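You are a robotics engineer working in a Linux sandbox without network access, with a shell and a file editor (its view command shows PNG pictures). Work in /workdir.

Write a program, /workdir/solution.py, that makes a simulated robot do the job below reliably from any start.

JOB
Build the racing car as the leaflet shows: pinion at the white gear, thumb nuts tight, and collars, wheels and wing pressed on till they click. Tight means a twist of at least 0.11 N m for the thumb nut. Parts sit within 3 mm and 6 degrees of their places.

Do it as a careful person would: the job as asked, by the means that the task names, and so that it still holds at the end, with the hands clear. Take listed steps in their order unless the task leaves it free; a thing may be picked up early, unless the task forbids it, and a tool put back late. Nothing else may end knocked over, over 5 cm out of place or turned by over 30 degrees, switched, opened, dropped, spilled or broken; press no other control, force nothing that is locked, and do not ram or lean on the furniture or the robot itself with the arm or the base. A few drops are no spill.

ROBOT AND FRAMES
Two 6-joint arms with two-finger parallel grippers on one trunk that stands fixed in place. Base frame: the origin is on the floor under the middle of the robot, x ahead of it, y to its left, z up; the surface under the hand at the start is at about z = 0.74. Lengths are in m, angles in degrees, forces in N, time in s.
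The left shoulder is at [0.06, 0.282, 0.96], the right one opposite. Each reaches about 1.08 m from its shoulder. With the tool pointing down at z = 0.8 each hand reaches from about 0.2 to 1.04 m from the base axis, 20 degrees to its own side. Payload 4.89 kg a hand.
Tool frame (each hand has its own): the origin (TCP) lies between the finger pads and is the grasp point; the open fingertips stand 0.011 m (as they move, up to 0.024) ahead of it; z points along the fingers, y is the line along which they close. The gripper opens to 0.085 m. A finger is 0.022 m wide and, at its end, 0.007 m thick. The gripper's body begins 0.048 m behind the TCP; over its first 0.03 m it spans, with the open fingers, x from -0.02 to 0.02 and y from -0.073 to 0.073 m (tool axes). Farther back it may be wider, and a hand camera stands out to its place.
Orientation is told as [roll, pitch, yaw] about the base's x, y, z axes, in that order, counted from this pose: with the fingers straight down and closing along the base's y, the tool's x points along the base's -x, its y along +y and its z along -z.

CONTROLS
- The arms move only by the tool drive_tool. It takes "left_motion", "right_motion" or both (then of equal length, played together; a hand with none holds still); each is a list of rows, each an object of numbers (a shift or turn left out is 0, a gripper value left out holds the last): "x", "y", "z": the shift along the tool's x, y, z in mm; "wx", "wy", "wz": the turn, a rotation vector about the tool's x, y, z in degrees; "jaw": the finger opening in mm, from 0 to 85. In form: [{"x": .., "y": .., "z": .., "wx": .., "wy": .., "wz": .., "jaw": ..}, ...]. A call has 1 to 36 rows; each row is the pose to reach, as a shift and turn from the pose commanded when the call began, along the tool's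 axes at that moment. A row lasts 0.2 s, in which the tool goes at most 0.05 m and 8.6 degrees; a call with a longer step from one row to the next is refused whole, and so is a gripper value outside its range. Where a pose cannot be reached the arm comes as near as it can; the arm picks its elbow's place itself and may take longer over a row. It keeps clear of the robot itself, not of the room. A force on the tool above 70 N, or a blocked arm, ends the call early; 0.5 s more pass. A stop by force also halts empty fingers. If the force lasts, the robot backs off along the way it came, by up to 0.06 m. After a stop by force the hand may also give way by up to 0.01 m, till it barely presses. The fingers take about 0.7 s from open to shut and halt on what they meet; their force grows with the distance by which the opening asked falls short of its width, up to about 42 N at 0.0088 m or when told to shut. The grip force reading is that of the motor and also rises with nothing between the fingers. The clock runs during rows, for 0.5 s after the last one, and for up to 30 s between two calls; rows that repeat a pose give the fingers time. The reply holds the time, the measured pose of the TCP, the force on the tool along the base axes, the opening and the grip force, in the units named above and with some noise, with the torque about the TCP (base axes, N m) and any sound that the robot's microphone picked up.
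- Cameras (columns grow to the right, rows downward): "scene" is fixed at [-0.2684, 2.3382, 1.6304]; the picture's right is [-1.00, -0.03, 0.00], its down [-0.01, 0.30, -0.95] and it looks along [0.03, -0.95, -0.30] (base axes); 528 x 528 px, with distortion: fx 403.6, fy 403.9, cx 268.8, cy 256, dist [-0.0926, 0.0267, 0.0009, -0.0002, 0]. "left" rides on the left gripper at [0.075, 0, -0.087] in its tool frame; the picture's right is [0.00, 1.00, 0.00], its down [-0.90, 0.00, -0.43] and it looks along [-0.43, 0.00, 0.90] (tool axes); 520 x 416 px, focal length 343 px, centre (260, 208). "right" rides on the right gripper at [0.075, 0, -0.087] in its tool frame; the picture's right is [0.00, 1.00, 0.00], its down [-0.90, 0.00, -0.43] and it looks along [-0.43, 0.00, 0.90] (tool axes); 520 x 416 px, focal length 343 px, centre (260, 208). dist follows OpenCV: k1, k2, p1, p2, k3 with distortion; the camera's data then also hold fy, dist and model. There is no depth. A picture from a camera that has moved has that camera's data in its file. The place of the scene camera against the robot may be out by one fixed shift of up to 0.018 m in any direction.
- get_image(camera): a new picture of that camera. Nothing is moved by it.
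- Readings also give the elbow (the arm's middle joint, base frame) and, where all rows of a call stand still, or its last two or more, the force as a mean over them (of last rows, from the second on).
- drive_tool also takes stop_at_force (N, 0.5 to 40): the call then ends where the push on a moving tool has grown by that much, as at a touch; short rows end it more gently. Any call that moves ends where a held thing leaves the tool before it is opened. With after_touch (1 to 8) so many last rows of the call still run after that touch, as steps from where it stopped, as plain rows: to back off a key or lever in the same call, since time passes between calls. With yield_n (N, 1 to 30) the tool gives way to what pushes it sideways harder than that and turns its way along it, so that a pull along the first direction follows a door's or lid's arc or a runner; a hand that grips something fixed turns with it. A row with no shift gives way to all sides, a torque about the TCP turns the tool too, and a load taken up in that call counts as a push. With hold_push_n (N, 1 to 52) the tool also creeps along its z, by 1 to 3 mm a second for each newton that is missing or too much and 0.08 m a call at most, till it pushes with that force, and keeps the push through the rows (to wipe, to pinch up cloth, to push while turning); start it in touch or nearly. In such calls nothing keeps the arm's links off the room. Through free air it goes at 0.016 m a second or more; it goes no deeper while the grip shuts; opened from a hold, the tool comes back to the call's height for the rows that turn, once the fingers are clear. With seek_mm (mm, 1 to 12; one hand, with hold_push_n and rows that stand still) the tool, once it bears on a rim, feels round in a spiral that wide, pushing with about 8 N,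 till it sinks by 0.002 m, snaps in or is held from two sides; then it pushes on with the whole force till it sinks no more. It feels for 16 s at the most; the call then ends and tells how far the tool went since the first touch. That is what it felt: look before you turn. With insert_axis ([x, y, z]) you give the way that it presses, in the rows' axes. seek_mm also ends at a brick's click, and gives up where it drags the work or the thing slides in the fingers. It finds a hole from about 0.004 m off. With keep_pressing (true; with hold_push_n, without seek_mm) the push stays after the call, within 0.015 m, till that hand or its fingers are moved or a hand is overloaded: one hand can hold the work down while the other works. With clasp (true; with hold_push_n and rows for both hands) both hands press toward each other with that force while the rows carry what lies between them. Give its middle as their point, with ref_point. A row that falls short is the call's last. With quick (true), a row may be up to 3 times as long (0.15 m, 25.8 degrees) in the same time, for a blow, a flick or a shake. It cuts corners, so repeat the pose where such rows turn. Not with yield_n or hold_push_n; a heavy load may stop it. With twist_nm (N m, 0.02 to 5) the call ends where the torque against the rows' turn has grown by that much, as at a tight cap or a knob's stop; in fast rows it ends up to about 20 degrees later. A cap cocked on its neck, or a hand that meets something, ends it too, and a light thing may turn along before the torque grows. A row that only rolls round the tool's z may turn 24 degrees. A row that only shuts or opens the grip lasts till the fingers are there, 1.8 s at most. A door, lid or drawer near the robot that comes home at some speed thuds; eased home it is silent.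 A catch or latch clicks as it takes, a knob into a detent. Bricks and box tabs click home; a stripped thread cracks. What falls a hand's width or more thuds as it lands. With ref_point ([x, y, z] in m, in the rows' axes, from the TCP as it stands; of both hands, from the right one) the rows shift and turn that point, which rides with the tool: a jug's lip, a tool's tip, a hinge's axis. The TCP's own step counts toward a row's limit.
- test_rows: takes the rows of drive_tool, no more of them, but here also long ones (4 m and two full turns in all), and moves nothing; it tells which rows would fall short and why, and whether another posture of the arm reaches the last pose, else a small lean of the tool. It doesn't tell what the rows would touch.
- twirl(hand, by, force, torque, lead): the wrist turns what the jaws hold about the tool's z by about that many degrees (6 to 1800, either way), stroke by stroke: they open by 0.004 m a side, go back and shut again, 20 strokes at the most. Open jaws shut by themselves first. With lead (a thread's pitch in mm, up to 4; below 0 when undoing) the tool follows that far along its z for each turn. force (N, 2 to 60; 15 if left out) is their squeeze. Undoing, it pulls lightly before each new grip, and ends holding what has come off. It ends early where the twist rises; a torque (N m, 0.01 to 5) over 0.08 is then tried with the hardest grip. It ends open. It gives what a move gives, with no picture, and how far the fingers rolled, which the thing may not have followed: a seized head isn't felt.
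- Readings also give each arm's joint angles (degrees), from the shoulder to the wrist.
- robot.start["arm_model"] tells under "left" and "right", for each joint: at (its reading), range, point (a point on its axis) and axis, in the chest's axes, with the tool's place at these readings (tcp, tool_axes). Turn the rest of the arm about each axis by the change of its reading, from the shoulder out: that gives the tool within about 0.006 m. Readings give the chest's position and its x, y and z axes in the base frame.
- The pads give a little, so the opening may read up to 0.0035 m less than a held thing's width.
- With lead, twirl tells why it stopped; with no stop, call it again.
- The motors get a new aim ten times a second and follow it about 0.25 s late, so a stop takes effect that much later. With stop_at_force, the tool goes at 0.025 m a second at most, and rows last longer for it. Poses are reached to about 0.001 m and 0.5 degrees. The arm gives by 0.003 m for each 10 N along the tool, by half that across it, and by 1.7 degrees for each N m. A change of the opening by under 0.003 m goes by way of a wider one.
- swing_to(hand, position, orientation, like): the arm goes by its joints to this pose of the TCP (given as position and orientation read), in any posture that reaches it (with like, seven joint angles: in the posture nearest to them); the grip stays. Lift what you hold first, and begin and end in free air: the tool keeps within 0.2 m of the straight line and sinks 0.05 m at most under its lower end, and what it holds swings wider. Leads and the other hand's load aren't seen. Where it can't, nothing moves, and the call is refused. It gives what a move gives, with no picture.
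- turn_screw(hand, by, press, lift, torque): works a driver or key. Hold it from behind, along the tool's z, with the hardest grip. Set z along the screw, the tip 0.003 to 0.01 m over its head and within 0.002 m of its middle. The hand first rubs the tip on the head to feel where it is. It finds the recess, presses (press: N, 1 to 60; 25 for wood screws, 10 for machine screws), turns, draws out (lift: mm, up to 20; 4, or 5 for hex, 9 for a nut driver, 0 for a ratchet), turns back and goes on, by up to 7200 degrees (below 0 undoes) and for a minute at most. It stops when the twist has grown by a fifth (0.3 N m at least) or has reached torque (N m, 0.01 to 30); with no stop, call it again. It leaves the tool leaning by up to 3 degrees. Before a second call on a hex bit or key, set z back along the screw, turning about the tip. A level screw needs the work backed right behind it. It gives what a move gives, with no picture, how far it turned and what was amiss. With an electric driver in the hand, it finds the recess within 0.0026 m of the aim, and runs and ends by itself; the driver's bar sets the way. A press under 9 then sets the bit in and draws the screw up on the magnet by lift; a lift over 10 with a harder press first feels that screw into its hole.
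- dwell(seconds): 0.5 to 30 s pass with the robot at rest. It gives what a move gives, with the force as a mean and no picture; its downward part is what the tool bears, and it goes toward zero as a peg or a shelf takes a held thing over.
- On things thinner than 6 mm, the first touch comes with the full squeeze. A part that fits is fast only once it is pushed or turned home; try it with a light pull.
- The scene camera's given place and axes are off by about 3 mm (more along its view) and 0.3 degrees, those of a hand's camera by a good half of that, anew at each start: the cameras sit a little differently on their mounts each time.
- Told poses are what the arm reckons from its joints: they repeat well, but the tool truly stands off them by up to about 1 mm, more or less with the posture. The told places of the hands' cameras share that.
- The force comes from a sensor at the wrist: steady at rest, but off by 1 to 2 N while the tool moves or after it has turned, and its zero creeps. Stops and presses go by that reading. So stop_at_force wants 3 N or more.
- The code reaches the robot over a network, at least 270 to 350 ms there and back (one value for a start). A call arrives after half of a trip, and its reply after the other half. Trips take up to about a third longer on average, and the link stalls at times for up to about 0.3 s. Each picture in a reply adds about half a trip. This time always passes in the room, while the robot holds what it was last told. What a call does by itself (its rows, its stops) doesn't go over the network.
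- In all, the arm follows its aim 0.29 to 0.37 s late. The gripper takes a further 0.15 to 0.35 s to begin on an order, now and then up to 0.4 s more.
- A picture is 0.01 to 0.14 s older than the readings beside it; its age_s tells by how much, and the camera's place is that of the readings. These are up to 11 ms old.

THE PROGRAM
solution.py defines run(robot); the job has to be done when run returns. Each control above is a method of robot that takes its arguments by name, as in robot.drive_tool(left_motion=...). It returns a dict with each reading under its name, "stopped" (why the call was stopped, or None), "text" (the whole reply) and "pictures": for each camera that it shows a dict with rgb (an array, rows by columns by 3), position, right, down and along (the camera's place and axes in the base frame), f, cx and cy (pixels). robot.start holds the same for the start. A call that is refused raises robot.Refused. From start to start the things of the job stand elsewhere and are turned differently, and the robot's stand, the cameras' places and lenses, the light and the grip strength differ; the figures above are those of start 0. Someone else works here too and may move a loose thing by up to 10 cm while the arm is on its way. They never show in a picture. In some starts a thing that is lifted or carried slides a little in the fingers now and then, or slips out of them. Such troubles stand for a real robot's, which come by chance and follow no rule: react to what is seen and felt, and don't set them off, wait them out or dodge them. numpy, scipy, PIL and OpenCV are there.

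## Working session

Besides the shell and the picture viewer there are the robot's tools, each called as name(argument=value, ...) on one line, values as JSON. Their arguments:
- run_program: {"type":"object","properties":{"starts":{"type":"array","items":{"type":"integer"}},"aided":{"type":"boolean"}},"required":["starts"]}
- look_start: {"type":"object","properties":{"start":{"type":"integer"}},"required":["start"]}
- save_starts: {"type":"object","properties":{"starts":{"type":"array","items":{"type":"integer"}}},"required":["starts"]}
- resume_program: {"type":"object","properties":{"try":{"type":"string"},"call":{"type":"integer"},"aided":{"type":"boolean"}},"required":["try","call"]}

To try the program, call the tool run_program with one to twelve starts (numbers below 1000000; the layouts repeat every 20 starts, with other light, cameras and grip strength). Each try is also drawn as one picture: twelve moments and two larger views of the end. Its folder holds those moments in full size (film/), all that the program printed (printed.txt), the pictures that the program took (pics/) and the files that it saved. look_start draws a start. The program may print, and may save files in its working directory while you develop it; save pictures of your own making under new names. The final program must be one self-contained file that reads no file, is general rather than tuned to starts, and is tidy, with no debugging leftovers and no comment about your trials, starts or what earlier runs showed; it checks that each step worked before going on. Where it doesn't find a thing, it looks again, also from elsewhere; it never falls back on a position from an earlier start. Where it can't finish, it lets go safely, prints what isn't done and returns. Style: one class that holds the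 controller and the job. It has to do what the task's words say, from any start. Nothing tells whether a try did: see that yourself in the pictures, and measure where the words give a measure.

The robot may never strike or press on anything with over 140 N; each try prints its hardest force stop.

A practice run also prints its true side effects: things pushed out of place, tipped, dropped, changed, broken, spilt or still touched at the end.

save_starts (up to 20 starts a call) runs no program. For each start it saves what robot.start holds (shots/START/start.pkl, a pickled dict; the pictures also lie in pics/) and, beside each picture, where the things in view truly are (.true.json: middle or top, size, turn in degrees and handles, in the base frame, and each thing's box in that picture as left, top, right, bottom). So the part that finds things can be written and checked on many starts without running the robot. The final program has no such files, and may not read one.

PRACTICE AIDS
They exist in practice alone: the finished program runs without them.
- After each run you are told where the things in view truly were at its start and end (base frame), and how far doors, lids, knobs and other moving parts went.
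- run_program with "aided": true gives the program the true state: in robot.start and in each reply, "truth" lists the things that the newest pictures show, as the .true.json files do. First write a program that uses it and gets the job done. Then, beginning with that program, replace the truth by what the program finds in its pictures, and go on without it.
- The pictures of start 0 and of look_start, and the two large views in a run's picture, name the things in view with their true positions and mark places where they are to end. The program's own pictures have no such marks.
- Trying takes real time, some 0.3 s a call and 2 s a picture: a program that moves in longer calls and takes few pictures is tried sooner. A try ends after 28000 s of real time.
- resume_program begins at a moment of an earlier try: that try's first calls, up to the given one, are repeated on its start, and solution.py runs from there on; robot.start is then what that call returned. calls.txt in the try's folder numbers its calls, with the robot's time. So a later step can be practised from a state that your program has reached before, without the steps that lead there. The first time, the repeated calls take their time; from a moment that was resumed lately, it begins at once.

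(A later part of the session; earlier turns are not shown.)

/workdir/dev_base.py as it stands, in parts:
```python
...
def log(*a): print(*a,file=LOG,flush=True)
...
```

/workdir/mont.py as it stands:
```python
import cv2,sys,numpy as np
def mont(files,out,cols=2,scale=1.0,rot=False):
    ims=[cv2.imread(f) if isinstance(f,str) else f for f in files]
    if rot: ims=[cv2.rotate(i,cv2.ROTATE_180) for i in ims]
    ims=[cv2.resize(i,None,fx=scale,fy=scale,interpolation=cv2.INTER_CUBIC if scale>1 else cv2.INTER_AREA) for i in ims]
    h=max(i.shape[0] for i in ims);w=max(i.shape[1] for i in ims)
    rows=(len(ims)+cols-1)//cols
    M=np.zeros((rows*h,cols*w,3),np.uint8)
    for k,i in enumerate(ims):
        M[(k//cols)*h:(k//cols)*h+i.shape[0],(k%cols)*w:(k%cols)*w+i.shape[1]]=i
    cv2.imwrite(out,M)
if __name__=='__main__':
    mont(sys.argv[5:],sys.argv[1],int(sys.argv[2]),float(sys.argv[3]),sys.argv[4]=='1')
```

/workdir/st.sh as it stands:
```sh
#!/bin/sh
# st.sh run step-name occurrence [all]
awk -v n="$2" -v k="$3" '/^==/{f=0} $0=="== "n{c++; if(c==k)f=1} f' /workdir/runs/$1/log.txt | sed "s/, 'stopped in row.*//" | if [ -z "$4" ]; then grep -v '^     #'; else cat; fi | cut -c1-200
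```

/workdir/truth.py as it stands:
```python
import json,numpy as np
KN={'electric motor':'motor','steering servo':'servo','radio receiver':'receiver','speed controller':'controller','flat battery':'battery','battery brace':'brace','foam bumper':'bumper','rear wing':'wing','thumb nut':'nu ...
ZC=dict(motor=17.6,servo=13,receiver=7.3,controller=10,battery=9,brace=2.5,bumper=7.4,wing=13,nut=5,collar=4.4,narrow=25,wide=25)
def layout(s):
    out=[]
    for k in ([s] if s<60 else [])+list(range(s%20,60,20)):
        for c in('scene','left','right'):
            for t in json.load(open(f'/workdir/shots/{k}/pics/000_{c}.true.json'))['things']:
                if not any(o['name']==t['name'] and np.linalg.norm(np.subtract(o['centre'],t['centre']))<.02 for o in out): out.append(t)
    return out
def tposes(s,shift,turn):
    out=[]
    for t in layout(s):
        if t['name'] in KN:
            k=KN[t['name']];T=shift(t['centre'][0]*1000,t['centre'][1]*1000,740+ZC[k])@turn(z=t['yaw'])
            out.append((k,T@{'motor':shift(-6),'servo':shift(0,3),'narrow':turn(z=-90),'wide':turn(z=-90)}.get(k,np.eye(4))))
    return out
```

```bash
cd /workdir; tail -5 runs/022_start179/log.txt | cut -c1-200; tail -5 runs/022_start179/printed.txt; tail -3 runs/022_start179/calls.txt | cut -c1-200; dmesg 2>/dev/null | tail -3; cat /sys/fs/cgroup/memory.events 2>/dev/null; cat /sys/fs/cgroup/memory.peak 2>/dev/null; df -h /workdir | tail -1; cat dv.py
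```

```text
     #504 t=1333.1 drive l 13  p=[-65.2   6.3 152.2] F=[-1.1  1.2 -0.3] w=85.1 
     #505 photo left
     #506 t=1337.3 drive l 13  p=[-410.1 -294.3  272. ] F=[ 0.8  1.9 -1.1] w=85.1 
     #507 t=1340.9 drive r 13  p=[245.8  61.1 151.4] F=[ 2.5 -2.6  6.6] w=84.8 
     #508 photo right
controller ok thrown search
receiver FAILED thrown search relay search4
servo FAILED thrown search relay6
battery ok thrown search relay
brace FAILED thrown search6
507 1340.9 s drive_tool
508 1341.4 s get_image
509 1345.2 s drive_tool
/dev/vda        252G  6.9G   75G   9% /
import os
os.environ.setdefault('OMP_NUM_THREADS','1');os.environ.setdefault('OPENBLAS_NUM_THREADS','1')
import glob,pickle,time,sys
for f in sorted(glob.glob('/workdir/src/[a-y]_*.py')): exec(compile(open(f).read(),f,'exec'))
cv2.setNumThreads(1)
from mont import mont
from truth import KN,ZC,layout
np.set_printoptions(suppress=True,precision=2,linewidth=160)
CARS=[(726,-40),(676,-90),(626,10),(626,-40),(776,-90),(726,10),(726,110),(726,10),(726,-40),(626,-90),(626,-40),(676,-40),(726,10),(626,60),(626,-40),(726,60),(626,-90),(626,60),(676,-40),(676,60)]
def tcar(s): return shift(*CARS[s%20],PLATE_Z)@turn(z=-90)
def dtool(d,h):
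    T=np.eye(4);T[:3,:3]=Rotation.from_euler('xyz',d[h+'_orientation'],degrees=True).as_matrix()@np.diag([-1.,1,-1]);T[:3,3]=np.array(d[h+'_position'])*1000;return T
def rundir(s): return f'/workdir/runs/00{7 if s<10 else 8}_start{s}'
def tpose(t):
    k=KN[t['name']];T=shift(t['centre'][0]*1000,t['centre'][1]*1000,740+ZC[k])@turn(z=t['yaw'])
    return k,T@{'motor':shift(-6),'servo':shift(0,3),'narrow':turn(z=-90),'wide':turn(z=-90)}.get(k,np.eye(4))
def tparts(s):
    out=layout(s%20)
    for f in glob.glob(rundir(s%20)+'/p_s0*.pkl'):
        for t in pickle.load(open(f,'rb'))['truth']:
            if not any(o['name']==t['name'] and np.linalg.norm(np.subtract(o['centre'],t['centre']))<.02 for o in out): out.append(t)
    return [tpose(t) for t in out if t['name'] in KN]
def survey_views(s):
    r=rundir(s);st=pickle.load(open(r+'/start.pkl','rb'));views=[]
    for h in HANDS:
        ps=[(d['pic'],d['rd']) for d in (pickle.load(open(f'{r}/p_s{k}{h}.pkl','rb')) for k in range(3))]+[(st['pictures'][h],st)]
        white=bench_white([p for p,_ in ps]);mount=find_mount([p for p,_ in ps[:3]])
        for p,rd in ps:
            v=make_view(p,dtool(rd,h),mount,85,white);v.rgb=p['rgb'];views.append(v)
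    return views
def overlay(v,things,sc=1,others=(),cropto=None,pad=15,gamma=.75,mask=False):
    rgb=getattr(v,'rgb',None)
    if rgb is None: rgb=np.clip(v.tone*170,0,255).astype(np.uint8)
    im=(255*(rgb[:,:,::-1]/255.)**gamma).astype(np.uint8)
    if mask: im[v.free==0,2]=120
    im=cv2.resize(im,None,fx=sc,fy=sc,interpolation=cv2.INTER_CUBIC)
    for sh,T in things:
        i,o,_=visible_edges(v,sh,T,[x for x in list(things)+list(others) if x[1] is not T])
        if not len(i): continue
        off,w,_=match_edges(v,sh,T,i,2);uv=project(v,apply(T,sh.edge[i]))[0]
        for p,oo,ww in zip((uv+.5)*sc-.5,off,w):
            cv2.circle(im,tuple((p*16).astype(int)),10,(0,255,0) if abs(oo)<.8 and ww>.3 else (0,0,255) if ww>.3 else (255,255,0),-1,cv2.LINE_AA,4)
    if cropto is not None:
        uv=project(v,apply(cropto[1],cropto[0].corners))[0];c=(uv.min(0)+uv.max(0))/2*sc;w=int(min(400,np.ptp(uv,axis=0).max()+2*pad)*sc)
        im=cv2.resize(cv2.getRectSubPix(im,(w,w),(float(np.clip(c[0],0,519*sc)),float(np.clip(c[1],0,415*sc)))),(320,320),interpolation=cv2.INTER_AREA)
    return im
def loadv(f):
    d=pickle.load(open(f,'rb'));mount,white=d['cameras'][d['hand']]
    v=make_view(d['pic'],d['tool'],mount,d['jaw'],white);v.rgb=d['pic']['rgb'];v.d=d
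    return v
LEAFLET=LEAFLETS
def thingsof(d,skip=None):
    return [(s,d['car']) for s in (CHASSIS,STAND,LEAFLETS)]+[(SHAPES[k],P) for k,P,kn,st in d['parts'] if kn and k!=skip]
def photos(r,after,n=99):
    import re
    t=open(r+'/log.txt').read();return [f'{r}/v{int(x):03d}.pkl' for x in re.findall(r'#(\d+) photo',t[t.index(after):])][:n]
import re
def builder(r,n):
    r='/workdir/runs/'+r;v=loadv(f'{r}/v{n:03d}.pkl');d=v.d;b=CarBuilder(SimpleNamespace(start={}));b.car=d['car'];b.cameras=d['cameras']
    b.fixtures=[(s,b.car) for s in (CHASSIS,STAND,LEAFLETS)];b.chocks=[(CHOCK,P) for P in d['chocks']]
    b.parts=[SimpleNamespace(kind=KINDS[k],pose=P,known=kn,views=[],step=None if st is None else STEPS[st]) for k,P,kn,st in d['parts']]
    for f in sorted(glob.glob(r+'/v*.pkl'))[:8]:
        e=pickle.load(open(f,'rb'));m,w=d['cameras'][e['hand']];b.overview.append(make_view(e['pic'],e['tool'],m,e['jaw'],w))
    return b,v
def steplog(r,name,k=0):
    t=open(f'/workdir/runs/{r}/log.txt').read();return [x for x in t.split('== ') if x.startswith(name)][k]
def refine_n(r,name,k=0):
    t=steplog(r,name,k);return [int(x) for x in re.findall(r'#(\d+) photo \w+\n   refine',t[t.index('found'):])]
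def search_views(r,name,k=0):
    t=steplog(r,name,k);ns=[int(x) for x in re.findall(r'#(\d+) photo',t[:t.index('find_askew')])][-4:]
    return [loadv(f'/workdir/runs/{r}/v{n:03d}.pkl') for n in ns],ns[0]
```

```bash
cd /workdir && for a in "171 receiver" "172 receiver" "179 receiver" "179 servo"; do set -- $a; echo "--- $a"; ./st.sh 022_start$1 $2 1 | grep -v '!!' | cut -c1-150; done
```

```text
--- 171 receiver
== receiver
   refine True [-0.   0.5 -0.   0.   0.   0.2] 0.63 true-est [-1.1 -0.2 -0.3] yaw 28.0/28.0 tilt 0
   grip left cost 6.5 w 20.0 slant 0 relay False cam [-1.  0. -0.] [-0.   0.  24.4]
   found [-198.8   13.1  -18.6  -90.     0.3   -0.3] true-est [-1.5  0.4  0.1] yaw 89.0/-90.3 tilt 180
   refine True [  -0.4    0.    -3.2    0.  -179.8   -0. ] 0.70 true-est [ 1.7 -0.   0.1] yaw 89.0/89.6 tilt 180
   refine True [  -0.    -0.     0.1    0.  -180.    -0. ] 0.46 true-est [1.8 0.  0.1] yaw 89.0/-90.4 tilt 180
   refine True [  -0.1   -0.     0.4    0.  -179.4   -0. ] 0.70 true-est [ 1.5 -0.1  0.1] yaw 89.0/89.0 tilt 180
   refine True [  0.5  -0.   -5.2  -0.  178.5   0. ] 0.53 true-est [-3.8 -0.5  0.1] yaw 89.0/-89.5 tilt 180
   refine True [ 0.1 -0.3 -0.  -0.   0.  -0.8] 0.80 true-est [-0.7 -0.4  0.1] yaw 179.0/88.9 tilt 90
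   grip left cost 4.2 w 44 slant 0 relay True cam [-1.  0. -0.] [ 0.   0.  14.2]
   refine True [   0.6    0.    -6.3    0.  -179.6   -0. ] 0.70 true-est [2.5 0.1 0.1] yaw 89.0/90.1 tilt 180
   refine True [   0.4   -0.    -6.3    0.  -179.8   -0. ] 0.51 true-est [-3.8 -0.2  0.1] yaw 89.0/-90.2 tilt 180
   refine True [   0.3    0.    -5.9    0.  -179.4   -0. ] 0.72 true-est [2.2 0.1 0.1] yaw 89.0/89.3 tilt 180
   refine True [  0.2  -0.   -5.9  -0.  179.7   0. ] 0.53 true-est [-3.7 -0.   0.1] yaw 89.0/-90.4 tilt 180
   refine True [-0.1 -0.2  0.   0.   0.  -0.1] 0.79 true-est [-1.1 -0.4  0.1] yaw 166.0/76.3 tilt 90
   grip left cost 4.0 w 44 slant 0 relay True cam [-1.  0. -0.] [ 0.   0.  14.2]
   refine True [  0.3  -0.   -6.   -0.  179.9   0. ] 0.69 true-est [2.2 0.2 0.1] yaw 89.0/89.7 tilt 180
   refine True [ 0.2  0.   0.3 -0.   0.1  0. ] 0.41 true-est [2.5 0.  0.1] yaw 89.0/89.6 tilt 180
   grip left cost 14.8 w 26.0 slant 38 relay True cam [0.  0.6 0.8] [ 3.7 -0.  26.8]
   refine False [0. 0. 0. 0. 0. 0.] 0.06 true-est [-1.  -1.   2.7] yaw -45.0/-45.0 tilt 90
   found [-114.2 -137.4  -18.6   43.3  -99.5  -99.5] true-est [-0.1 -0.7  0.1] yaw -45.0/137.2 tilt 90
   refine True [ -0.3  -0.    0.6   0.  178.2   0. ] 0.63 true-est [-0.7 -0.9  0.1] yaw -45.0/-44.7 tilt 90
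   refine True [ -0.2   0.   -1.   -0.  180.    0. ] 0.67 true-est [-1.3 -1.7  0.1] yaw -45.0/135.3 tilt 90
   refine True [ -0.   -0.   -0.6  -0.  179.4   0. ] 0.63 true-est [-0.9 -1.3  0.1] yaw -45.0/-45.3 tilt 90
   refine True [   0.     0.    -0.8    0.  -178.7   -0. ] 0.66 true-est [-1.4 -1.8  0.1] yaw -45.0/136.0 tilt 90
   refine True [ 0.1 -0.7 -0.  -0.   0.  -0.2] 0.81 true-est [ 0.4 -0.4  0.1] yaw 45.0/-45.2 tilt 90
   grip left cost 3.2 w 44 slant 0 relay True cam [-1.  0. -0.] [ 0.   0.  14.2]
   refine True [  0.1  -0.   -1.2  -0.  179.3   0. ] 0.64 true-est [-0.5 -1.1  0.1] yaw -45.0/-44.7 tilt 90
   refine True [  0.   -0.   -0.1  -0.  179.6   0. ] 0.76 true-est [-0.6 -1.1  0.1] yaw -45.0/134.9 tilt 90
   refine True [-0.2 -0.  -0.   0.   0.2 -0. ] 0.56 true-est [-0.7 -0.9  0.1] yaw -45.0/135.1 tilt 90
   grip left cost 11.9 w 26.0 slant 60 relay True cam [ 0.   0.9 -0.5] [ 0.  -0.  22.1]
--- 172 receiver
== receiver
   refine True [ 0.1  0.5 -0.  -0.  -0.   2.4] 0.60 true-est [ 0.2 -0.5 -0.3] yaw -13.0/-12.9 tilt 0
   grip left cost 6.2 w 20.0 slant 0 relay False cam [-1.  0. -0.] [-0.   0.  24.4]
   found [ -92.9  -38.8  -20.5  -34.6 -176.6   -0. ] true-est [ 0.7  0.3 -0.4] yaw -112.0/67.9 tilt 180
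   refine True [ 0.1 -0.5  0.  -0.  -0.   0.2] 0.66 true-est [ 1.  -0.  -0.4] yaw -112.0/67.7 tilt 180
   refine True [-0.2  1.3  0.   0.  -0.   0.6] 0.61 true-est [-0.   0.7 -0.4] yaw -112.0/67.1 tilt 180
   refine True [ 0.3 -1.4  0.  -0.  -0.  -0.5] 0.66 true-est [ 1.1 -0.1 -0.4] yaw -112.0/67.6 tilt 180
   refine True [-0.   1.4  0.   0.  -0.   0.6] 0.63 true-est [-0.1  0.4 -0.4] yaw -112.0/67.1 tilt 180
   refine True [ 0.9 -0.9 -0.  -0.   0.   0. ] 0.84 true-est [0.7 0.5 0.1] yaw 149.0/58.5 tilt 90
   grip left cost 4.8 w 44 slant 0 relay True cam [-1.  0. -0.] [ 0.   0.  14.2]
   refine True [ 0.  -1.1  0.   0.  -0.  -0.7] 0.62 true-est [ 0.9 -0.  -0.4] yaw -112.0/67.8 tilt 180
   refine True [-0.2  1.2  0.   0.  -0.   0.6] 0.60 true-est [-0.1  0.6 -0.4] yaw -112.0/67.2 tilt 180
   grip left cost 37.4 w 26.0 slant 31 relay True cam [-0.1  0.9  0.5] [ 0.   0.  26.1]
   refine True [ -0.3   0.   -3.   -0.  178.7  -0. ] 0.42 true-est [ 1.3 -3.   6.1] yaw 174.0/178.7 tilt 90
   refine True [  1.4   0.   -6.4   0.  166.3  -0. ] 0.39 true-est [2.9 3.4 6.1] yaw 174.0/-14.9 tilt 90
   refine True [  0.7  -0.  -11.7   0.   24.5  -0. ] 0.41 true-est [-0.8 -7.8  6.1] yaw 174.0/9.6 tilt 90
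   refine True [ -3.5   0.    4.    0.  -10.9   0. ] 0.41 true-est [ 2.  -3.2  6.1] yaw 174.0/-1.3 tilt 90
   refine True [-0.6 -0.  -0.   0.   0.  -0.1] 0.81 true-est [0.6 0.  0.1] yaw 90.0/-0.1 tilt 90
   grip left cost 3.5 w 44 slant 0 relay True cam [-1.  0. -0.] [ 0.   0.  14.2]
   refine True [  0.6   0.    0.1   0.  179.7  -0. ] 0.46 true-est [ 1.4 -3.1  6.1] yaw 174.0/178.4 tilt 90
   refine True [ -0.8   0.   -7.4   0.  164.1  -0. ] 0.42 true-est [0.8 4.3 6.1] yaw 174.0/-17.5 tilt 90
   refine True [  -2.5    0.    -7.8   -0.  -161.7    0. ] 0.56 true-est [ 0.9 -3.9  6.1] yaw 174.0/-179.2 tilt 90
   refine True [  0.   -0.   -8.5   0.  161.9  -0. ] 0.42 true-est [0.8 4.6 6.1] yaw 174.0/-17.4 tilt 90
   refine True [ 0.3 -0.5  0.   0.   0.  -0.4] 0.83 true-est [0.8 0.4 0.1] yaw -179.0/91.3 tilt 90
   grip left cost 4.0 w 44 slant 0 relay True cam [-1.  0. -0.] [ 0.   0.  14.2]
   refine True [  -2.3    0.    -8.2   -0.  -162.1    0. ] 0.55 true-est [ 0.6 -3.9  6.1] yaw 174.0/-179.5 tilt 90
   refine True [  0.9   0.   -8.    0.  163.4  -0. ] 0.44 true-est [1.4 4.1 6.1] yaw 174.0/-16.1 tilt 90
   refine True [  -1.7    0.    -8.     0.  -163.2    0. ] 0.56 true-est [ 0.8 -4.   6.1] yaw 174.0/-179.3 tilt 90
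   refine True [  0.6  -0.   -8.    0.  163.7  -0. ] 0.47 true-est [1.3 4.  6.1] yaw 174.0/-15.6 tilt 90
   find_askew [(0.55, [741.0, 200.0, 755.0, 20.0, 121.0, -127.0]), (0.54, [741.0, 200.0, 755.0, 20.0, 121.0, -126.0])]
   found [-190.    15.6  -12.7  -55.6   77.3  -66.4] true-est [0.3 0.1 0.9] yaw 174.0/173.7 tilt 90
   refine True [-0.3  0.  -0.7 -0.1 -0.7  0. ] 0.60 true-est [-0.1 -0.5  0.9] yaw 174.0/174.3 tilt 90
   grip left cost 14.0 w 26.0 slant 51 relay True cam [-0.  -0.8 -0.6] [ 0.  -0.  22.1]
--- 179 receiver
== receiver
   refine True [-0.3 -1.1 -0.  -0.  -0.  -0. ] 0.54 true-est [ 0.6  0.5 -0.3] yaw 53.0/53.3 tilt 0
   grip left cost 5.8 w 20.0 slant 0 relay False cam [-1.  0. -0.] [-0.   0.  24.4]
   found [-63.9 -78.8 -14.8 -58.9  75.3  58.9] true-est [ 0.7 -0.3  0.1] yaw 26.0/-39.7 tilt 90
   refine True [   0.     0.1   -0.3 -174.9   -0.    -0. ] 0.57 true-est [ 1.  -0.5  0.1] yaw 26.0/2.9 tilt 90
   refine True [-0.2 -1.3 -0.  -0.   0.   0.1] 0.73 true-est [0.2 0.4 0. ] yaw 51.0/50.7 tilt 0
   grip right cost 2.8 w 47 slant 0 relay True cam [-1.  0. -0.] [-33.    0.   19.8]
   refine True [ 0.  -0.3  0.3  0.1  0.   0. ] 0.55 true-est [ 1.2 -0.9  0.1] yaw 26.0/-15.7 tilt 90
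   found [-64.2 -78.5 -14.8  81.9  60.2 -81.9] true-est [ 0.4 -0.6  0.1] yaw 26.0/136.9 tilt 90
   refine True [ 0.   0.2  0.1  0.2  0.  -0. ] 0.43 true-est [ 0.6 -0.5  0.1] yaw 26.0/118.5 tilt 90
   found [-64.2 -78.8 -14.8 -82.5 -59.7 -82.5] true-est [ 0.7 -0.6  0.1] yaw 26.0/116.4 tilt 90
   refine True [-0.   0.2 -0.3  0.2  0.  -0. ] 0.56 true-est [ 1.  -0.6  0.1] yaw 26.0/145.7 tilt 90
   found [-64.5 -79.2 -14.8 -81.5 -60.5 -81.5] true-est [ 1.1 -0.9  0.1] yaw 26.0/80.6 tilt 90
   refine True [-0.   0.1  0.6 -2.4  0.  -0. ] 0.55 true-est [ 0.6 -0.6  0.1] yaw 26.0/112.6 tilt 90
   found [-64.1 -78.9 -14.8 -81.6 -60.4 -81.6] true-est [ 0.8 -0.5  0.1] yaw 26.0/126.4 tilt 90
   refine True [-0.  -0.4  0.1 -2.2  0.  -0. ] 0.56 true-est [ 0.6 -0.8  0.1] yaw 26.0/129.9 tilt 90
--- 179 servo
== servo
   refine True [ 0.4 -0.5  0.  -0.   0.  -1.2] 0.37 true-est [-0.1  0.6 -0.3] yaw 23.0/22.3 tilt 0
   grip left cost 3.9 w 36.0 slant 0 relay False cam [-0. -1. -0.] [-0.   0.  20.2]
   found [-102.7 -158.1  -20.1  -58.4  -84.    84. ] true-est [ 1.8 -5.3 -2.6] yaw 19.0/20.3 tilt 78
   refine True [  -0.1   -0.    -3.1   -0.  -178.5    0. ] 0.28 true-est [-0.7  2.  -2.6] yaw 19.0/-161.2 tilt 78
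   refine True [  -0.2    0.    -4.6   -0.  -179.1    0. ] 0.38 true-est [ 2.1 -6.7 -2.6] yaw 19.0/17.9 tilt 78
   refine True [   0.    -0.    -4.4   -0.  -177.6    0. ] 0.25 true-est [-0.7  1.9 -2.6] yaw 19.0/-164.5 tilt 78
   refine True [  0.1  -0.   -4.    0.  176.7  -0. ] 0.38 true-est [ 1.9 -6.3 -2.6] yaw 19.0/18.9 tilt 78
   refine True [  0.5  -0.   -0.    0.   -0.  112.3] 0.59 true-est [ 0.3  0.2 -0.2] yaw -98.0/112.3 tilt 0
   grip left cost 4.6 w 14 slant 0 relay True cam [ 0.9  0.5 -0. ] [ 0.  -0.  21.9]
   refine True [  -0.1   -0.    -2.4   -0.  -179.2    0. ] 0.34 true-est [-0.3  0.3 -2.6] yaw 19.0/-162.0 tilt 78
   refine True [  0.3  -0.   -2.5   0.  178.9  -0. ] 0.39 true-est [ 2.3 -6.3 -2.6] yaw 19.0/19.1 tilt 78
   refine True [   0.    -0.    -2.6   -0.  -179.6    0. ] 0.38 true-est [-0.   0.5 -2.6] yaw 19.0/-161.2 tilt 78
   refine True [  -0.1   -0.    -2.6   -0.  -180.     0. ] 0.42 true-est [ 2.2 -6.4 -2.6] yaw 19.0/18.8 tilt 78
   refine True [ 0.4 -0.  -0.   0.  -0.  14.5] 0.61 true-est [ 0.3 -0.3 -0.2] yaw -75.0/149.5 tilt 0
   grip left cost 3.5 w 14 slant 0 relay True cam [ 0.5 -0.9 -0. ] [ 0.   0.  21.9]
   refine True [  -0.2   -0.    -2.5   -0.  -179.5    0. ] 0.35 true-est [ 0.1  0.4 -2.6] yaw 19.0/-161.8 tilt 78
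   refine True [ -0.8  -0.   -2.5   0.  179.1  -0. ] 0.36 true-est [ 1.6 -6.6 -2.6] yaw 19.0/19.1 tilt 78
   refine True [  -0.7   -0.    -2.5   -0.  -178.8    0. ] 0.33 true-est [-0.   0.4 -2.6] yaw 19.0/-162.1 tilt 78
   refine True [  0.   -0.   -2.8   0.  179.   -0. ] 0.40 true-est [ 2.3 -6.7 -2.6] yaw 19.0/19.0 tilt 78
   refine True [-0.1  0.4  0.   0.  -0.  -0.1] 0.68 true-est [ 0.7 -0.7 -0.2] yaw -75.0/-135.1 tilt 0
   grip left cost 3.1 w 14 slant 0 relay True cam [-0. -1. -0.] [ 0.   0.  21.9]
   refine True [  1.   -0.   -2.8   0.  179.   -0. ] 0.34 true-est [-1.1 -0.  -2.6] yaw 19.0/-160.1 tilt 78
   refine True [   0.3   -0.    -2.5   -0.  -179.     0. ] 0.39 true-est [ 1.5 -6.6 -2.6] yaw 19.0/18.9 tilt 78
   refine True [  0.5  -0.   -2.6   0.  179.3  -0. ] 0.34 true-est [-1.3  0.  -2.6] yaw 19.0/-160.4 tilt 78
   refine True [   0.4   -0.    -2.5   -0.  -179.5    0. ] 0.40 true-est [ 1.4 -6.6 -2.6] yaw 19.0/19.1 tilt 78
   refine True [  0.5   0.6  -0.    0.    0.  166.5] 0.58 true-est [ 0.4  0.5 -0.2] yaw -30.0/76.5 tilt 0
   grip left cost 3.5 w 14 slant 0 relay True cam [ 0.9  0.5 -0. ] [ 0.  -0.  21.9]
   refine True [  -0.6   -0.    -2.5   -0.  -179.4    0. ] 0.35 true-est [-0.3  0.4 -2.6] yaw 19.0/-161.5 tilt 78
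   refine True [  0.2  -0.   -2.9   0.  179.9  -0. ] 0.43 true-est [ 2.3 -6.6 -2.6] yaw 19.0/18.6 tilt 78
   refine True [  0.1  -0.   -2.9   0.  179.3  -0. ] 0.35 true-est [-0.2  0.5 -2.6] yaw 19.0/-160.7 tilt 78
   refine True [  -0.1   -0.    -2.9   -0.  -179.5    0. ] 0.37 true-est [ 2.2 -6.6 -2.6] yaw 19.0/18.8 tilt 78
   refine True [  0.    0.   -0.    0.   -0.  -12.1] 0.72 true-est [ 0.1 -0.  -0.2] yaw -16.0/122.9 tilt 0
   grip left cost 3.5 w 14 slant 0 relay True cam [ 0.5 -0.9 -0. ] [ 0.   0.  21.9]
   refine True [  -0.1   -0.    -3.    -0.  -179.5    0. ] 0.33 true-est [-0.1  0.6 -2.6] yaw 19.0/-161.7 tilt 78
   refine True [ -0.8  -0.   -3.2   0.  177.5  -0. ] 0.36 true-est [ 1.7 -7.  -2.6] yaw 19.0/20.8 tilt 78
   refine True [  -0.9   -0.    -3.3   -0.  -177.9    0. ] 0.36 true-est [-0.2  0.7 -2.6] yaw 19.0/-161.3 tilt 78
   refine True [ -0.8  -0.   -3.    0.  179.7  -0. ] 0.35 true-est [ 1.5 -6.8 -2.6] yaw 19.0/19.0 tilt 78
   refine True [  0.4  -0.6  -0.    0.   -0.  -94.1] 0.60 true-est [ 0.7 -0.1 -0.2] yaw 12.0/130.9 tilt 0
   grip left cost 3.0 w 14 slant 0 relay True cam [ 0.9  0.5 -0. ] [ 0.  -0.  21.9]
```

```bash
cd /workdir && for a in "161 servo" "162 collar" "166 brace" "166 bumper" "167 brace" "167 nut" "171 bumper" "179 brace"; do set -- $a; echo "--- $a"; ./st.sh 022_start$1 $2 1 | grep -v '!!' | cut -c1-150 | sed -n '4,15p'; done;  for a in "167 collar" "172 nut"; do set -- $a; echo "--- $a"; ./st.sh 022_start$1 $2 1 | grep -v '!!' | cut -c1-150 | sed -n '4,26p'; done
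```

```text
--- 161 servo
   find_askew []
   find_askew []
   find_askew []
   found False true-est [-41.2 -94.2 -94. ] yaw -91.0/-14.7 tilt 90
--- 162 collar
   found [-176.4 -152.1  -20.8  -57.1  -85.5   85.5] true-est [-1.1 -1.1  0.1] yaw -157.0/22.5 tilt 90
   refine True [ -0.8  -0.   -0.3  -0.  179.6  -0. ] 0.61 true-est [-0.5 -0.6  0.1] yaw -157.0/-157.1 tilt 90
   grip left cost 15.7 w 14 slant 52 relay False cam [-0.4 -0.7 -0.6] [ 0.   0.  26.1]
   find_in_hand [-0.2  0.  -0. ] [-0.   0.3  0. ] 0.45
   push at [ 0.7 -0.1 -0.2] true-est [0.5 1.6 9.9] yaw 142.0/-90.0 tilt 176
   pushed False off [ 0.2 -0.7 -4.5]
   find_askew []
   find_askew []
   find_askew []
   found False true-est [ 2.8 -0.8 -3. ] yaw 143.0/-90.2 tilt 176
--- 166 brace
   find_askew [(0.53, [757.0, 88.0, 793.0, -44.0, 36.0, -74.0]), (0.52, [757.0, 88.0, 794.0, 37.0, 44.0, 93.0])]
   found [ 21.8  30.2  25.6 -52.6  -4.7   9.1] true-est [-1.2  0.7  1.2] yaw -80.0/-80.1 tilt 49
   refine True [ 0.2 -0.3 -0.3 -0.   0.1 -0. ] 0.52 true-est [-0.8  1.1  1.2] yaw -80.0/-80.2 tilt 49
   find_askew [(0.56, [757.0, 87.0, 794.0, 36.0, 43.0, 94.0]), (0.4, [754.0, 90.0, 795.0, -40.0, 33.0, -73.0])]
   found [  22.7   30.1   26.7    6.4  -70.7 -154.9] true-est [-1.   1.7 -0. ] yaw -80.0/100.5 tilt 49
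   refine True [ 0.4  0.2 -0.2 -0.  -0.3 -0.3] 0.60 true-est [-0.6  1.3 -0. ] yaw -80.0/100.0 tilt 49
   find_askew [(0.58, [757.0, 87.0, 794.0, -41.0, 34.0, -75.0]), (0.58, [757.0, 87.0, 794.0, 36.0, 44.0, 93.0])]
   found [ 22.3  30.1  26.4 -49.6  -4.6   9.4] true-est [-1.   1.3  0.3] yaw -80.0/-79.9 tilt 49
   refine True [-0.6 -0.1 -0.1 -0.   0.3 -0.2] 0.58 true-est [-0.7  0.8  0.3] yaw -80.0/-80.2 tilt 49
   find_askew [(0.4, [758.0, 87.0, 796.0, 120.0, -100.0, -25.0]), (0.36, [757.0, 87.0, 791.0, -25.0, 22.0, -76.0])]
   found [ 22.3  30.4  23.3 -30.7  -2.3  12.2] true-est [-0.5  1.4  2.8] yaw -80.0/-77.8 tilt 49
   refine True [-17.7  -1.2  -1.1   0.1   1.9  -3.2] 0.41 true-est [  4.7 -15.4   2.8] yaw -80.0/-81.5 tilt 49
--- 166 bumper
   find_askew [(0.62, [766.0, 470.0, 755.0, 58.0, -87.0, -85.0]), (0.62, [766.0, 470.0, 755.0, 77.0, 51.0, 53.0])]
   found [-360.6   39.6  -12.7  -86.8   17.6  -18.1] true-est [-0.3  0.8 -0.6] yaw 67.0/-112.9 tilt 90
   refine True [ 0.1 -0.  -0.6  0.   0.  -0. ] 0.66 true-est [ 0.3  0.6 -0.6] yaw 67.0/-112.9 tilt 90
   find_askew [(0.59, [766.0, 470.0, 755.0, 58.0, -86.0, -85.0]), (0.59, [766.0, 470.0, 755.0, -79.0, -53.0, 52.0])]
   found [-360.4   39.4  -12.4  -87.9   17.9  -17.8] true-est [-0.   1.  -0.9] yaw 67.0/-112.8 tilt 90
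   refine True [-0.3 -0.  -0.1  0.   0.  -0. ] 0.67 true-est [-0.   0.7 -0.9] yaw 67.0/-112.8 tilt 90
   find_askew [(0.59, [766.0, 470.0, 755.0, 58.0, -87.0, -85.0]), (0.59, [766.0, 470.0, 755.0, 78.0, 52.0, 52.0])]
   found [-360.6   39.6  -12.7  -87.7   17.7  -18. ] true-est [-0.3  0.8 -0.7] yaw 67.0/-112.9 tilt 90
   refine True [-0.1 -0.  -0.5 -0.  -0.   0. ] 0.66 true-est [ 0.1  0.5 -0.7] yaw 67.0/-112.8 tilt 90
   find_askew [(0.6, [766.0, 470.0, 755.0, 57.0, -86.0, -85.0]), (0.6, [766.0, 470.0, 755.0, -79.0, -53.0, 52.0])]
   found [-360.5   39.5  -12.6  -88.    17.8  -18. ] true-est [-0.2  0.9 -0.7] yaw 67.0/-112.9 tilt 90
   refine True [ 0.  -0.  -0.1  0.  -0.1  0. ] 0.65 true-est [-0.   0.8 -0.7] yaw 67.0/-112.8 tilt 90
--- 167 brace
   find_askew [(0.51, [713.0, -50.0, 773.0, -31.0, -49.0, 52.0]), (0.39, [714.0, -50.0, 772.0, 28.0, 7.0, -112.0])]
   found [ 60.6 -12.7   5.3  15.3 -71.1 131.8] true-est [ 0.5 -0.8  0.3] yaw -112.0/68.3 tilt 50
   refine True [ 0.  -0.1 -0.1 -0.1  0.1 -0.1] 0.61 true-est [ 0.4 -0.8  0.3] yaw -112.0/68.2 tilt 50
   find_askew [(0.54, [714.0, -50.0, 772.0, 52.0, -28.0, -113.0]), (0.53, [714.0, -50.0, 773.0, 55.0, -32.0, -112.0])]
   found [ 59.7 -11.6   4.6  47.4  14.4 -29.6] true-est [-0.9 -1.4  0.6] yaw -112.0/-111.6 tilt 50
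   refine True [-0.4  0.2 -0.4  0.  -0.  -0. ] 0.60 true-est [-1.4 -1.7  0.6] yaw -112.0/-111.7 tilt 50
   refine True [ 1.1 -0.1  0.7 -0.1  0.1  0.1] 0.68 true-est [-0.5 -0.8  0.6] yaw -112.0/-111.5 tilt 50
   grip right cost 23.0 w 16 slant 36 relay True cam [1.  0.  0.1] [ 0.   0.  26.3]
   refine True [   0.1    0.4   -0.     0.    -0.  -179.8] 0.76 true-est [-0.6 -0.8  0.4] yaw 135.0/-44.8 tilt 0
   grip right cost 5.4 w 16 slant 0 relay False cam [-1.  0. -0.] [ 0.   0.  23.3]
   find_in_hand [-0.2 -0.  -0. ] [-0.   0.1  0.1] 0.56
   push at [-0.3 -0.  -0.2] true-est [ 0.5 -2.  11. ] yaw 90.0/-90.1 tilt 0
--- 167 nut
   refine True [  -0.2   -0.     3.5   -0.  -129.6   -0. ] 0.41 true-est [ 5.4 -2.5 -3.2] yaw 162.0/-159.3 tilt 0
   refine True [-0.4 -0.6  0.   0.   0.   0.1] 0.80 true-est [-0.1 -1.3  0.1] yaw -26.0/-116.1 tilt 90
   grip right cost 5.5 w 44 slant 0 relay True cam [-1.  0. -0.] [ 0.   0.  14.2]
   refine True [ -2.9  -0.   -2.5   0.  -10.9  -0. ] 0.42 true-est [ 3.6 -5.9 -3.2] yaw 162.0/-148.4 tilt 0
   grip right cost 23.3 w 17 slant 33 relay True cam [-0.3  0.4  0.9] [ 0.  0. 26.]
   refine True [ -2.9  -0.    4.6   0.  113.    0. ] 0.44 true-est [ 3.8 -4.5 -3.2] yaw 173.0/98.6 tilt 0
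   refine True [ -4.3   0.    2.2  -0.  127.3   0. ] 0.42 true-est [ 5.3  0.  -3.2] yaw 173.0/-28.7 tilt 0
   refine True [ 4.3  0.   2.3 -0.  -0.7  0. ] 0.54 true-est [ 0.4  0.1 -3.2] yaw 173.0/-28.0 tilt 0
   grip right cost 17.8 w 17 slant 45 relay True cam [ 0.4  0.6 -0.7] [ 0.  -0.  23.4]
   refine True [   1.7   -0.     9.7    0.  -176.3   -0. ] 0.50 true-est [ 0.3  0.3 -3.2] yaw 161.0/148.3 tilt 0
   find_askew []
   find_askew []
--- 171 bumper
   find_askew [(0.45, [564.0, -0.0, 782.0, 35.0, -74.0, -47.0]), (0.44, [564.0, -1.0, 782.0, -84.0, -41.0, 100.0])]
   found [ -39.  -112.8   13.1   75.3  -26.5   28.3] true-est [ 1.2 -0.6 -1.7] yaw 96.0/-84.3 tilt 93
   refine True [ 1.2 -1.8  3.7  0.2  0.3  0.1] 0.45 true-est [ 5.1  1.3 -1.7] yaw 96.0/-83.9 tilt 93
   grip left cost 18.3 w 28 slant 59 relay True cam [-0.8  0.   0.6] [-26.8   0.    1. ]
   refine True [ 0.4  0.1 -1.6  2.7  3.7  0.9] 0.39 true-est [ 3.4  1.6 -1.7] yaw 96.0/-79.3 tilt 93
   refine True [ -0.3  -0.3   0.   -0.    0.  179.5] 0.59 true-est [ 0.  -0.5 -0.3] yaw -135.0/-135.5 tilt 0
   grip right cost 3.1 w 20.0 slant 0 relay True cam [ 1. -0. -0.] [-0.   0.  22.4]
   refine True [   3.2   -0.3   -8.4  -90.4 -122.9  -30.1] 0.36 true-est [-5.2  4.  -1.7] yaw 96.0/125.3 tilt 93
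   refine True [  2.4  -0.5  -5.4  87.4 118.9  29.1] 0.35 true-est [ 0.7  4.5 -1.7] yaw 96.0/-84.3 tilt 93
   find_askew [(0.55, [566.0, -1.0, 781.0, -94.0, -55.0, 98.0]), (0.54, [566.0, -1.0, 781.0, 47.0, -80.0, -38.0])]
   found [ -38.7 -110.6   12.3  -40.1  106.7  111.1] true-est [-1.  -0.3 -0.8] yaw 96.0/95.6 tilt 93
   refine True [ 0.1  0.1 -0.8 -0.1  0.2  0. ] 0.48 true-est [-0.2 -0.4 -0.8] yaw 96.0/95.8 tilt 93
--- 179 brace
   find_askew [(0.62, [691.0, 52.0, 793.0, 71.0, -71.0, -68.0]), (0.58, [691.0, 53.0, 793.0, -71.0, -70.0, 68.0])]
   found [ 8.8 16.2 25.5 92.3 -0.2 -0.3] true-est [ 0.7 -0.6  1. ] yaw 90.0/-90.4 tilt 90
   refine True [ 0.1 -0.  -0.1 -0.   0.  -0. ] 0.62 true-est [ 0.6 -0.4  1. ] yaw 90.0/-90.3 tilt 90
   find_askew [(0.56, [691.0, 51.0, 793.0, 71.0, -71.0, -68.0]), (0.56, [691.0, 51.0, 793.0, -71.0, -71.0, 68.0])]
   found [ 8.9 16.3 25.4 92.4 -0.2 -0.3] true-est [ 0.6 -0.4  1. ] yaw 90.0/-90.4 tilt 90
   refine True [ 0.2 -0.  -0.2  0.  -0.   0. ] 0.62 true-est [ 0.4 -0.2  1. ] yaw 90.0/-90.4 tilt 90
   find_askew [(0.38, [689.0, 51.0, 797.0, -76.0, -66.0, 70.0])]
   found [   9.3   14.2   29.2    8.6  128.6 -123.7] true-est [ 2.8 -0.2 -2.8] yaw 90.0/86.9 tilt 90
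   refine True [ 2.3 -0.2 -0.1  0.   0.1  0. ] 0.53 true-est [ 2.5 -2.5 -2.8] yaw 90.0/86.9 tilt 90
   find_askew [(0.45, [690.0, 52.0, 796.0, -68.0, -74.0, 66.0]), (0.36, [690.0, 51.0, 796.0, -106.0, -109.0, 31.0])]
   found [   8.6   15.2   28.     6.2 -128.9  123.3] true-est [ 1.8 -0.6 -1.5] yaw 90.0/91.8 tilt 90
   refine True [-0.3 -0.   0.1 -0.   0.   0. ] 0.61 true-est [ 1.9 -0.3 -1.5] yaw 90.0/91.8 tilt 90
--- 167 collar
   found [   9.4 -140.3  -23.6    0.     0.    89.9] true-est [-0.3 -0.7 -0.2] yaw 154.0/-0.0 tilt 180
   refine True [ -0.5   0.2   0.    0.   -0.  -22.5] 0.54 true-est [ 0.2 -0.9 -0.2] yaw 154.0/-22.5 tilt 180
   refine True [ 0.  -1.6  0.   0.  -0.   0. ] 0.63 true-est [ 0.8  0.6 -0.2] yaw 154.0/-22.5 tilt 180
   grip left cost 14.6 w 14 slant 30 relay False cam [-0.8 -0.4 -0.5] [-0.  -0.  26.1]
   find_in_hand [ 3.3  0.  -5.6] [ 0.   0.4 -0. ] 0.53
   refine True [  5.3   3.   -0.    0.    0.  110.8] 0.67 true-est [ 0.2  0.6 -0.2] yaw 131.0/65.8 tilt 180
   grip left cost 4.5 w 14 slant 0 relay False cam [-0.5 -0.9 -0. ] [ 0.   0.  21.9]
   find_in_hand [ 0.2  0.  -0. ] [-0. -0. -0.] 0.29
   push at [-0.4 -0.6 -0.1] true-est [ 1.2 -0.1  9.8] yaw 141.0/-89.9 tilt 180
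   pushed False off [-0.3 -0.4 -5.7]
   find_in_hand [ 2.8  0.1 -4.5] [ 0.  -2.2  0. ] 0.31
   refine True [   1.1    1.8   -0.    -0.    -0.  -136.4] 0.57 true-est [ 0.2  1.1 -0.2] yaw 141.0/133.6 tilt 180
   grip left cost 4.5 w 14 slant 0 relay False cam [-0.5 -0.9 -0. ] [ 0.   0.  21.9]
   find_in_hand [ 0.1 -0.  -0. ] [ 0.   0.1 -0. ] 0.31
   push at [-0.5 -0.3 -0.1] true-est [-0.2  0.5  9.9] yaw 143.0/-90.0 tilt 180
   pushed False off [ 0.5 -0.3 -4.5]
   find_in_hand [ 0.1 -0.  -0. ] [ 0.  0. -0.] 0.24
   push at [-0.9 -0.5 -0.1] true-est [0.5 0.3 0. ] yaw 143.0/-89.9 tilt 180
   pushed False off [ 0.5 -0.  -5.6]
   find_in_hand [0.1 0.  0. ] [-0.   0.1  0. ] 0.28
   push at [-0.4  0.7 -0.2] true-est [0.6 0.1 0.5] yaw 143.0/-90.1 tilt 179
   pushed False off [ 0.3 -0.6 -4.8]
   find_in_hand [-0.  0. -0.] [-0.   0.1  0. ] 0.27
--- 172 nut
   found [195.6  46.4 -22.8   0.   -0.   90. ] true-est [ 0.3 -0.3 -0.1] yaw 105.0/-0.0 tilt 180
   refine True [-0.  -0.5 -0.   0.   0.  -0. ] 0.67 true-est [ 0.3  0.2 -0.1] yaw 105.0/-0.0 tilt 180
   grip right cost 5.4 w 17 slant 0 relay False cam [-0.5 -0.9 -0. ] [ 0.  -0.  21.8]
   find_in_hand [-0.2 -0.  -0. ] [ 0.  -0.1 -0. ] 0.45
   push at [-0.1  0.1 -0.1] true-est [ 0.5 -0.4  9.9] yaw 16.0/-90.3 tilt 179
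   pushed True off [-0.2 -0.   1.3]
   gripforce 33.1
   nutyaw 0.52 False -260.0 [-131.0]
   tight False [ 0.6 -0.1  7. ]
   find_in_hand [1.  0.  0.1] [ 0.  -0.1  0. ] 0.22
   push at [-0.4  0.5 -0.4] true-est [-0.2 -0.3  0.8] yaw -105.0/134.8 tilt 177
   pushed False off [-1.9 -1.4  8.7]
   find_in_hand [ 0.1  0.  -0. ] [ 0. -0.  0.] 0.25
   push at [-0.6  1.  -0.4] true-est [-0.3 -0.4  0.8] yaw -105.0/135.2 tilt 177
   pushed False off [-2.2 -2.1  8.8]
   find_in_hand [ 0.  0. -0.] [0. 0. 0.] 0.22
   push at [-0.8  1.5 -0.2] true-est [-0.1 -0.4  0.6] yaw -105.0/135.1 tilt 176
   pushed False off [-2.1 -2.9  8.9]
   find_in_hand [-0.  0. -0.] [ 0. -0. -0.] 0.23
   push at [-0.8  1.5 -0.2] true-est [-0.4  0.2  0.2] yaw -105.0/135.4 tilt 176
   pushed False off [-2.7 -3.   8.9]
   find_in_hand [ 0.  0. -0.] [ 0. -0. -0.] 0.21
   push at [-1.1  1.6 -0.2] true-est [-0.1  0.3  0.4] yaw -105.0/135.5 tilt 176
```

```bash
cd /workdir && python - <<'E'
import glob,re,collections
for f in sorted(glob.glob('runs/*/log.txt')):
    t=open(f).read()
    for blk in t.split('== ')[1:]:
        name=blk.split()[0]
        if name in('nut','collar','bumper'):
            res=re.findall(r'push at .*tilt (\d+)\n(?:     #.*\n)*   pushed (\w+)',blk)
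            fl=[r[1] for r in res if int(r[0])>150]
            if fl: print(f,name,collections.Counter(fl),collections.Counter(re.findall(r'tight (\w+)',blk)))
E
./st.sh 022_start172 nut 1 all | sed -n '30,62p' | cut -c1-230;  ./st.sh 022_start162 collar 1 all | sed -n '34,52p' | cut -c1-160
```

```text
runs/022_start162/log.txt collar Counter({'False': 1}) Counter()
runs/022_start166/log.txt collar Counter({'False': 70}) Counter()
runs/022_start167/log.txt bumper Counter({'True': 1}) Counter()
runs/022_start167/log.txt collar Counter({'False': 48}) Counter()
runs/022_start172/log.txt nut Counter({'True': 36, 'False': 25}) Counter({'False': 36})
runs/022_start172/log.txt bumper Counter({'True': 1}) Counter()
   refine True [-0.  -0.5 -0.   0.   0.  -0. ] 0.67 true-est [ 0.3  0.2 -0.1] yaw 105.0/-0.0 tilt 180
   grip right cost 5.4 w 17 slant 0 relay False cam [-0.5 -0.9 -0. ] [ 0.  -0.  21.8]
     #379 t=1010.8 drive r 2  p=[196.   46.3  63.7] F=[-0.2  0.2  1. ] w=31.2 
     #380 t=1012.4 drive r 3  p=[195.6  46.2  44.3] F=[-0.2  0.   1.4] w=31.2 
     #381 t=1015.5 drive r 11 [8] p=[196.5  46.   -1.5] F=[-0.1 -0.2 -0.1] w=31.2 
     #382 t=1017.5 drive r 2  p=[196.4  46.   -1.4] F=[-0.2 -0.2  0.3] w=18.0 
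     #383 t=1019.6 drive r 6 [14] p=[196.3  46.8  21. ] F=[ 0.2  0.  -0.8] w=18.0 
     #384 t=1024.3 drive r 18  p=[54.8 25.8 77.4] F=[-2.5  0.7  1.6] w=18.0 
     #385 photo right
   find_in_hand [-0.2 -0.  -0. ] [ 0.  -0.1 -0. ] 0.45
     #386 t=1026.9 drive r 4 [8] p=[55.  25.8 67.5] F=[0.4 0.3 0.5] w=18.0 
   push at [-0.1  0.1 -0.1] true-est [ 0.5 -0.4  9.9] yaw 16.0/-90.3 tilt 179
     #387 t=1028.5 drive r 3 [8] p=[53.9 24.9 61.2] F=[ 0.8  0.  -0.2] w=18.0 
     #388 t=1031.0 drive r 19 [4.2] p=[54.6 25.6 58.6] F=[-0.7  0.8 -1.2] w=18.0 {'stopped': 'touch row 8 '
     #389 t=1035.4 drive r 16 [7] p=[54.4 25.5 50.4] F=[ 0.2 -0.3  1.3] w=18.0 {'stopped': 'touch row 16'
   pushed True off [-0.2 -0.   1.3]
   gripforce 33.1
     #390 t=1053.8 twirl r 0 [240, 0.14, 0.8] p=[54.6 27.1 49.6] F=[-1.4  0.2  1.6] w=27.9 {'fingers rolled': 240.0, 'strokes': 3}
     #391 t=1055.3 drive r 3 [10] p=[54.5 25.9 55.4] F=[-0.5  0.1 -0.8] w=27.9 
     #392 t=1057.0 drive r 3 [6] p=[55.4 26.8 50.3] F=[-0.2  0.1  0.8] w=27.9 
     #393 t=1117.4 twirl r 0 [900, 0.14, 0.8] p=[55.5 26.7 50.7] F=[0.1 0.2 0.7] w=27.9 {'fingers rolled': 900.0, 'strokes': 6}
     #394 t=1118.8 drive r 2 [10] p=[54.6 26.8 55.1] F=[ 0.4  0.1 -1. ] w=27.9 
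     #395 t=1120.4 drive r 3 [6] p=[54.7 25.4 50.5] F=[-0.5  0.3  0.6] w=27.9 
     #396 t=1181.5 twirl r 0 [900, 0.14, 0.8] p=[55.4 26.6 51.1] F=[-0.7 -0.2  0.7] w=27.6 {'fingers rolled': 900.0, 'strokes': 6}
     #397 t=1182.9 drive r 2 [10] p=[55.2 25.7 54.4] F=[ 0.2 -0.2 -0.3] w=27.6 
     #398 t=1184.3 drive r 2 [6] p=[54.1 26.3 49.9] F=[-0.6 -0.1  0. ] w=27.6 
     #399 t=1244.8 twirl r 0 [900, 0.14, 0.8] p=[54.3 26.1 52.5] F=[0.3 0.2 0. ] w=27.6 {'fingers rolled': 900.0, 'strokes': 6}
     #400 t=1246.2 drive r 2 [10] p=[54.3 26.1 54.4] F=[ 0.   0.2 -0.1] w=27.6 
     #401 t=1247.5 drive r 2 [6] p=[55.3 25.9 50.1] F=[-0.2 -0.4 -0.1] w=27.6 
     #402 t=1308.0 twirl r 0 [900, 0.14, 0.8] p=[55.1 26.3 52.4] F=[ 0.2 -0.1 -0.4] w=26.4 {'fingers rolled': 900.0, 'strokes': 6}
     #403 t=1309.3 drive r 2 [10] p=[55.  26.3 54.6] F=[0.  0.1 0. ] w=26.4 
     #404 t=1310.7 drive r 2 [6] p=[55.1 26.3 50.3] F=[ 0.  -0.5  0.7] w=26.4 
     #405 t=1371.5 twirl r 0 [900, 0.14, 0.8] p=[54.5 25.7 53. ] F=[ 0.  -0.7  0.5] w=27.6 {'fingers rolled': 900.0, 'strokes': 6}
     #416 t=1186.7 drive l 2  p=[-242.5 -180.3   35. ] F=[-3.1  0.5 -3.6] w=28.1 
     #417 t=1188.3 drive l 3  p=[-227.1 -174.    22.9] F=[-3.1  0.6 -3.5] w=28.1 
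     #418 t=1191.3 drive l 10 [8] p=[-195.7 -161.4   -4.4] F=[-0.1  0.7 -0.6] w=28.1 
     #419 t=1193.2 drive l 2  p=[-195.8 -161.3   -4.2] F=[0.3 0.2 0.3] w=13.7 
     #420 t=1195.4 drive l 6 [14] p=[-193.9 -160.7   17. ] F=[ 0.3 -0.4 -0.6] w=13.7 
     #421 t=1201.7 drive l 26  p=[  13.7 -135.2   81.2] F=[ 5.1 -0.3  5.7] w=13.7 
     #422 photo left
   find_in_hand [-0.2  0.  -0. ] [-0.   0.3  0. ] 0.45
     #423 t=1204.1 drive l 3 [8] p=[  15.  -136.9   71.9] F=[ 0.2  0.  -0.5] w=13.7 
   push at [ 0.7 -0.1 -0.2] true-est [0.5 1.6 9.9] yaw 142.0/-90.0 tilt 176
     #424 t=1205.7 drive l 3 [8] p=[  13.9 -136.8   65.2] F=[-0.7  0.6 -0.3] w=13.7 
     #425 t=1208.5 drive l 23 [3] p=[  15.  -135.8   60.4] F=[ 0.5 -0.5 -0.1] w=13.7 {'stopped': 'touch row 10'
     #426 t=1213.0 drive l 17 [3] p=[  15.  -135.8   42.4] F=[ 0.9  0.2 -0.2] w=13.7 
     #427 t=1214.8 drive l 4 [12] p=[  15.  -136.2   41.3] F=[ 0.4 -0.1  2.1] w=13.7 
     #428 t=1216.6 drive l 4 [12] p=[  14.9 -136.1   39.2] F=[-1.6 -0.2  2.4] w=13.7 
     #429 t=1218.0 drive l 2 [12] p=[  15.7 -135.6   38.8] F=[-1.6  1.1  2.7] w=13.7 
     #430 t=1219.7 drive l 3 [12] p=[  15.5 -135.4   38.7] F=[-2.4 -0.4  2.8] w=13.7 
     #431 t=1221.5 drive l 4 [12] p=[  14.7 -137.2   36.9] F=[-2.2 -0.7  0.9] w=5.5 
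   pushed False off [ 0.2 -0.7 -4.5]
```

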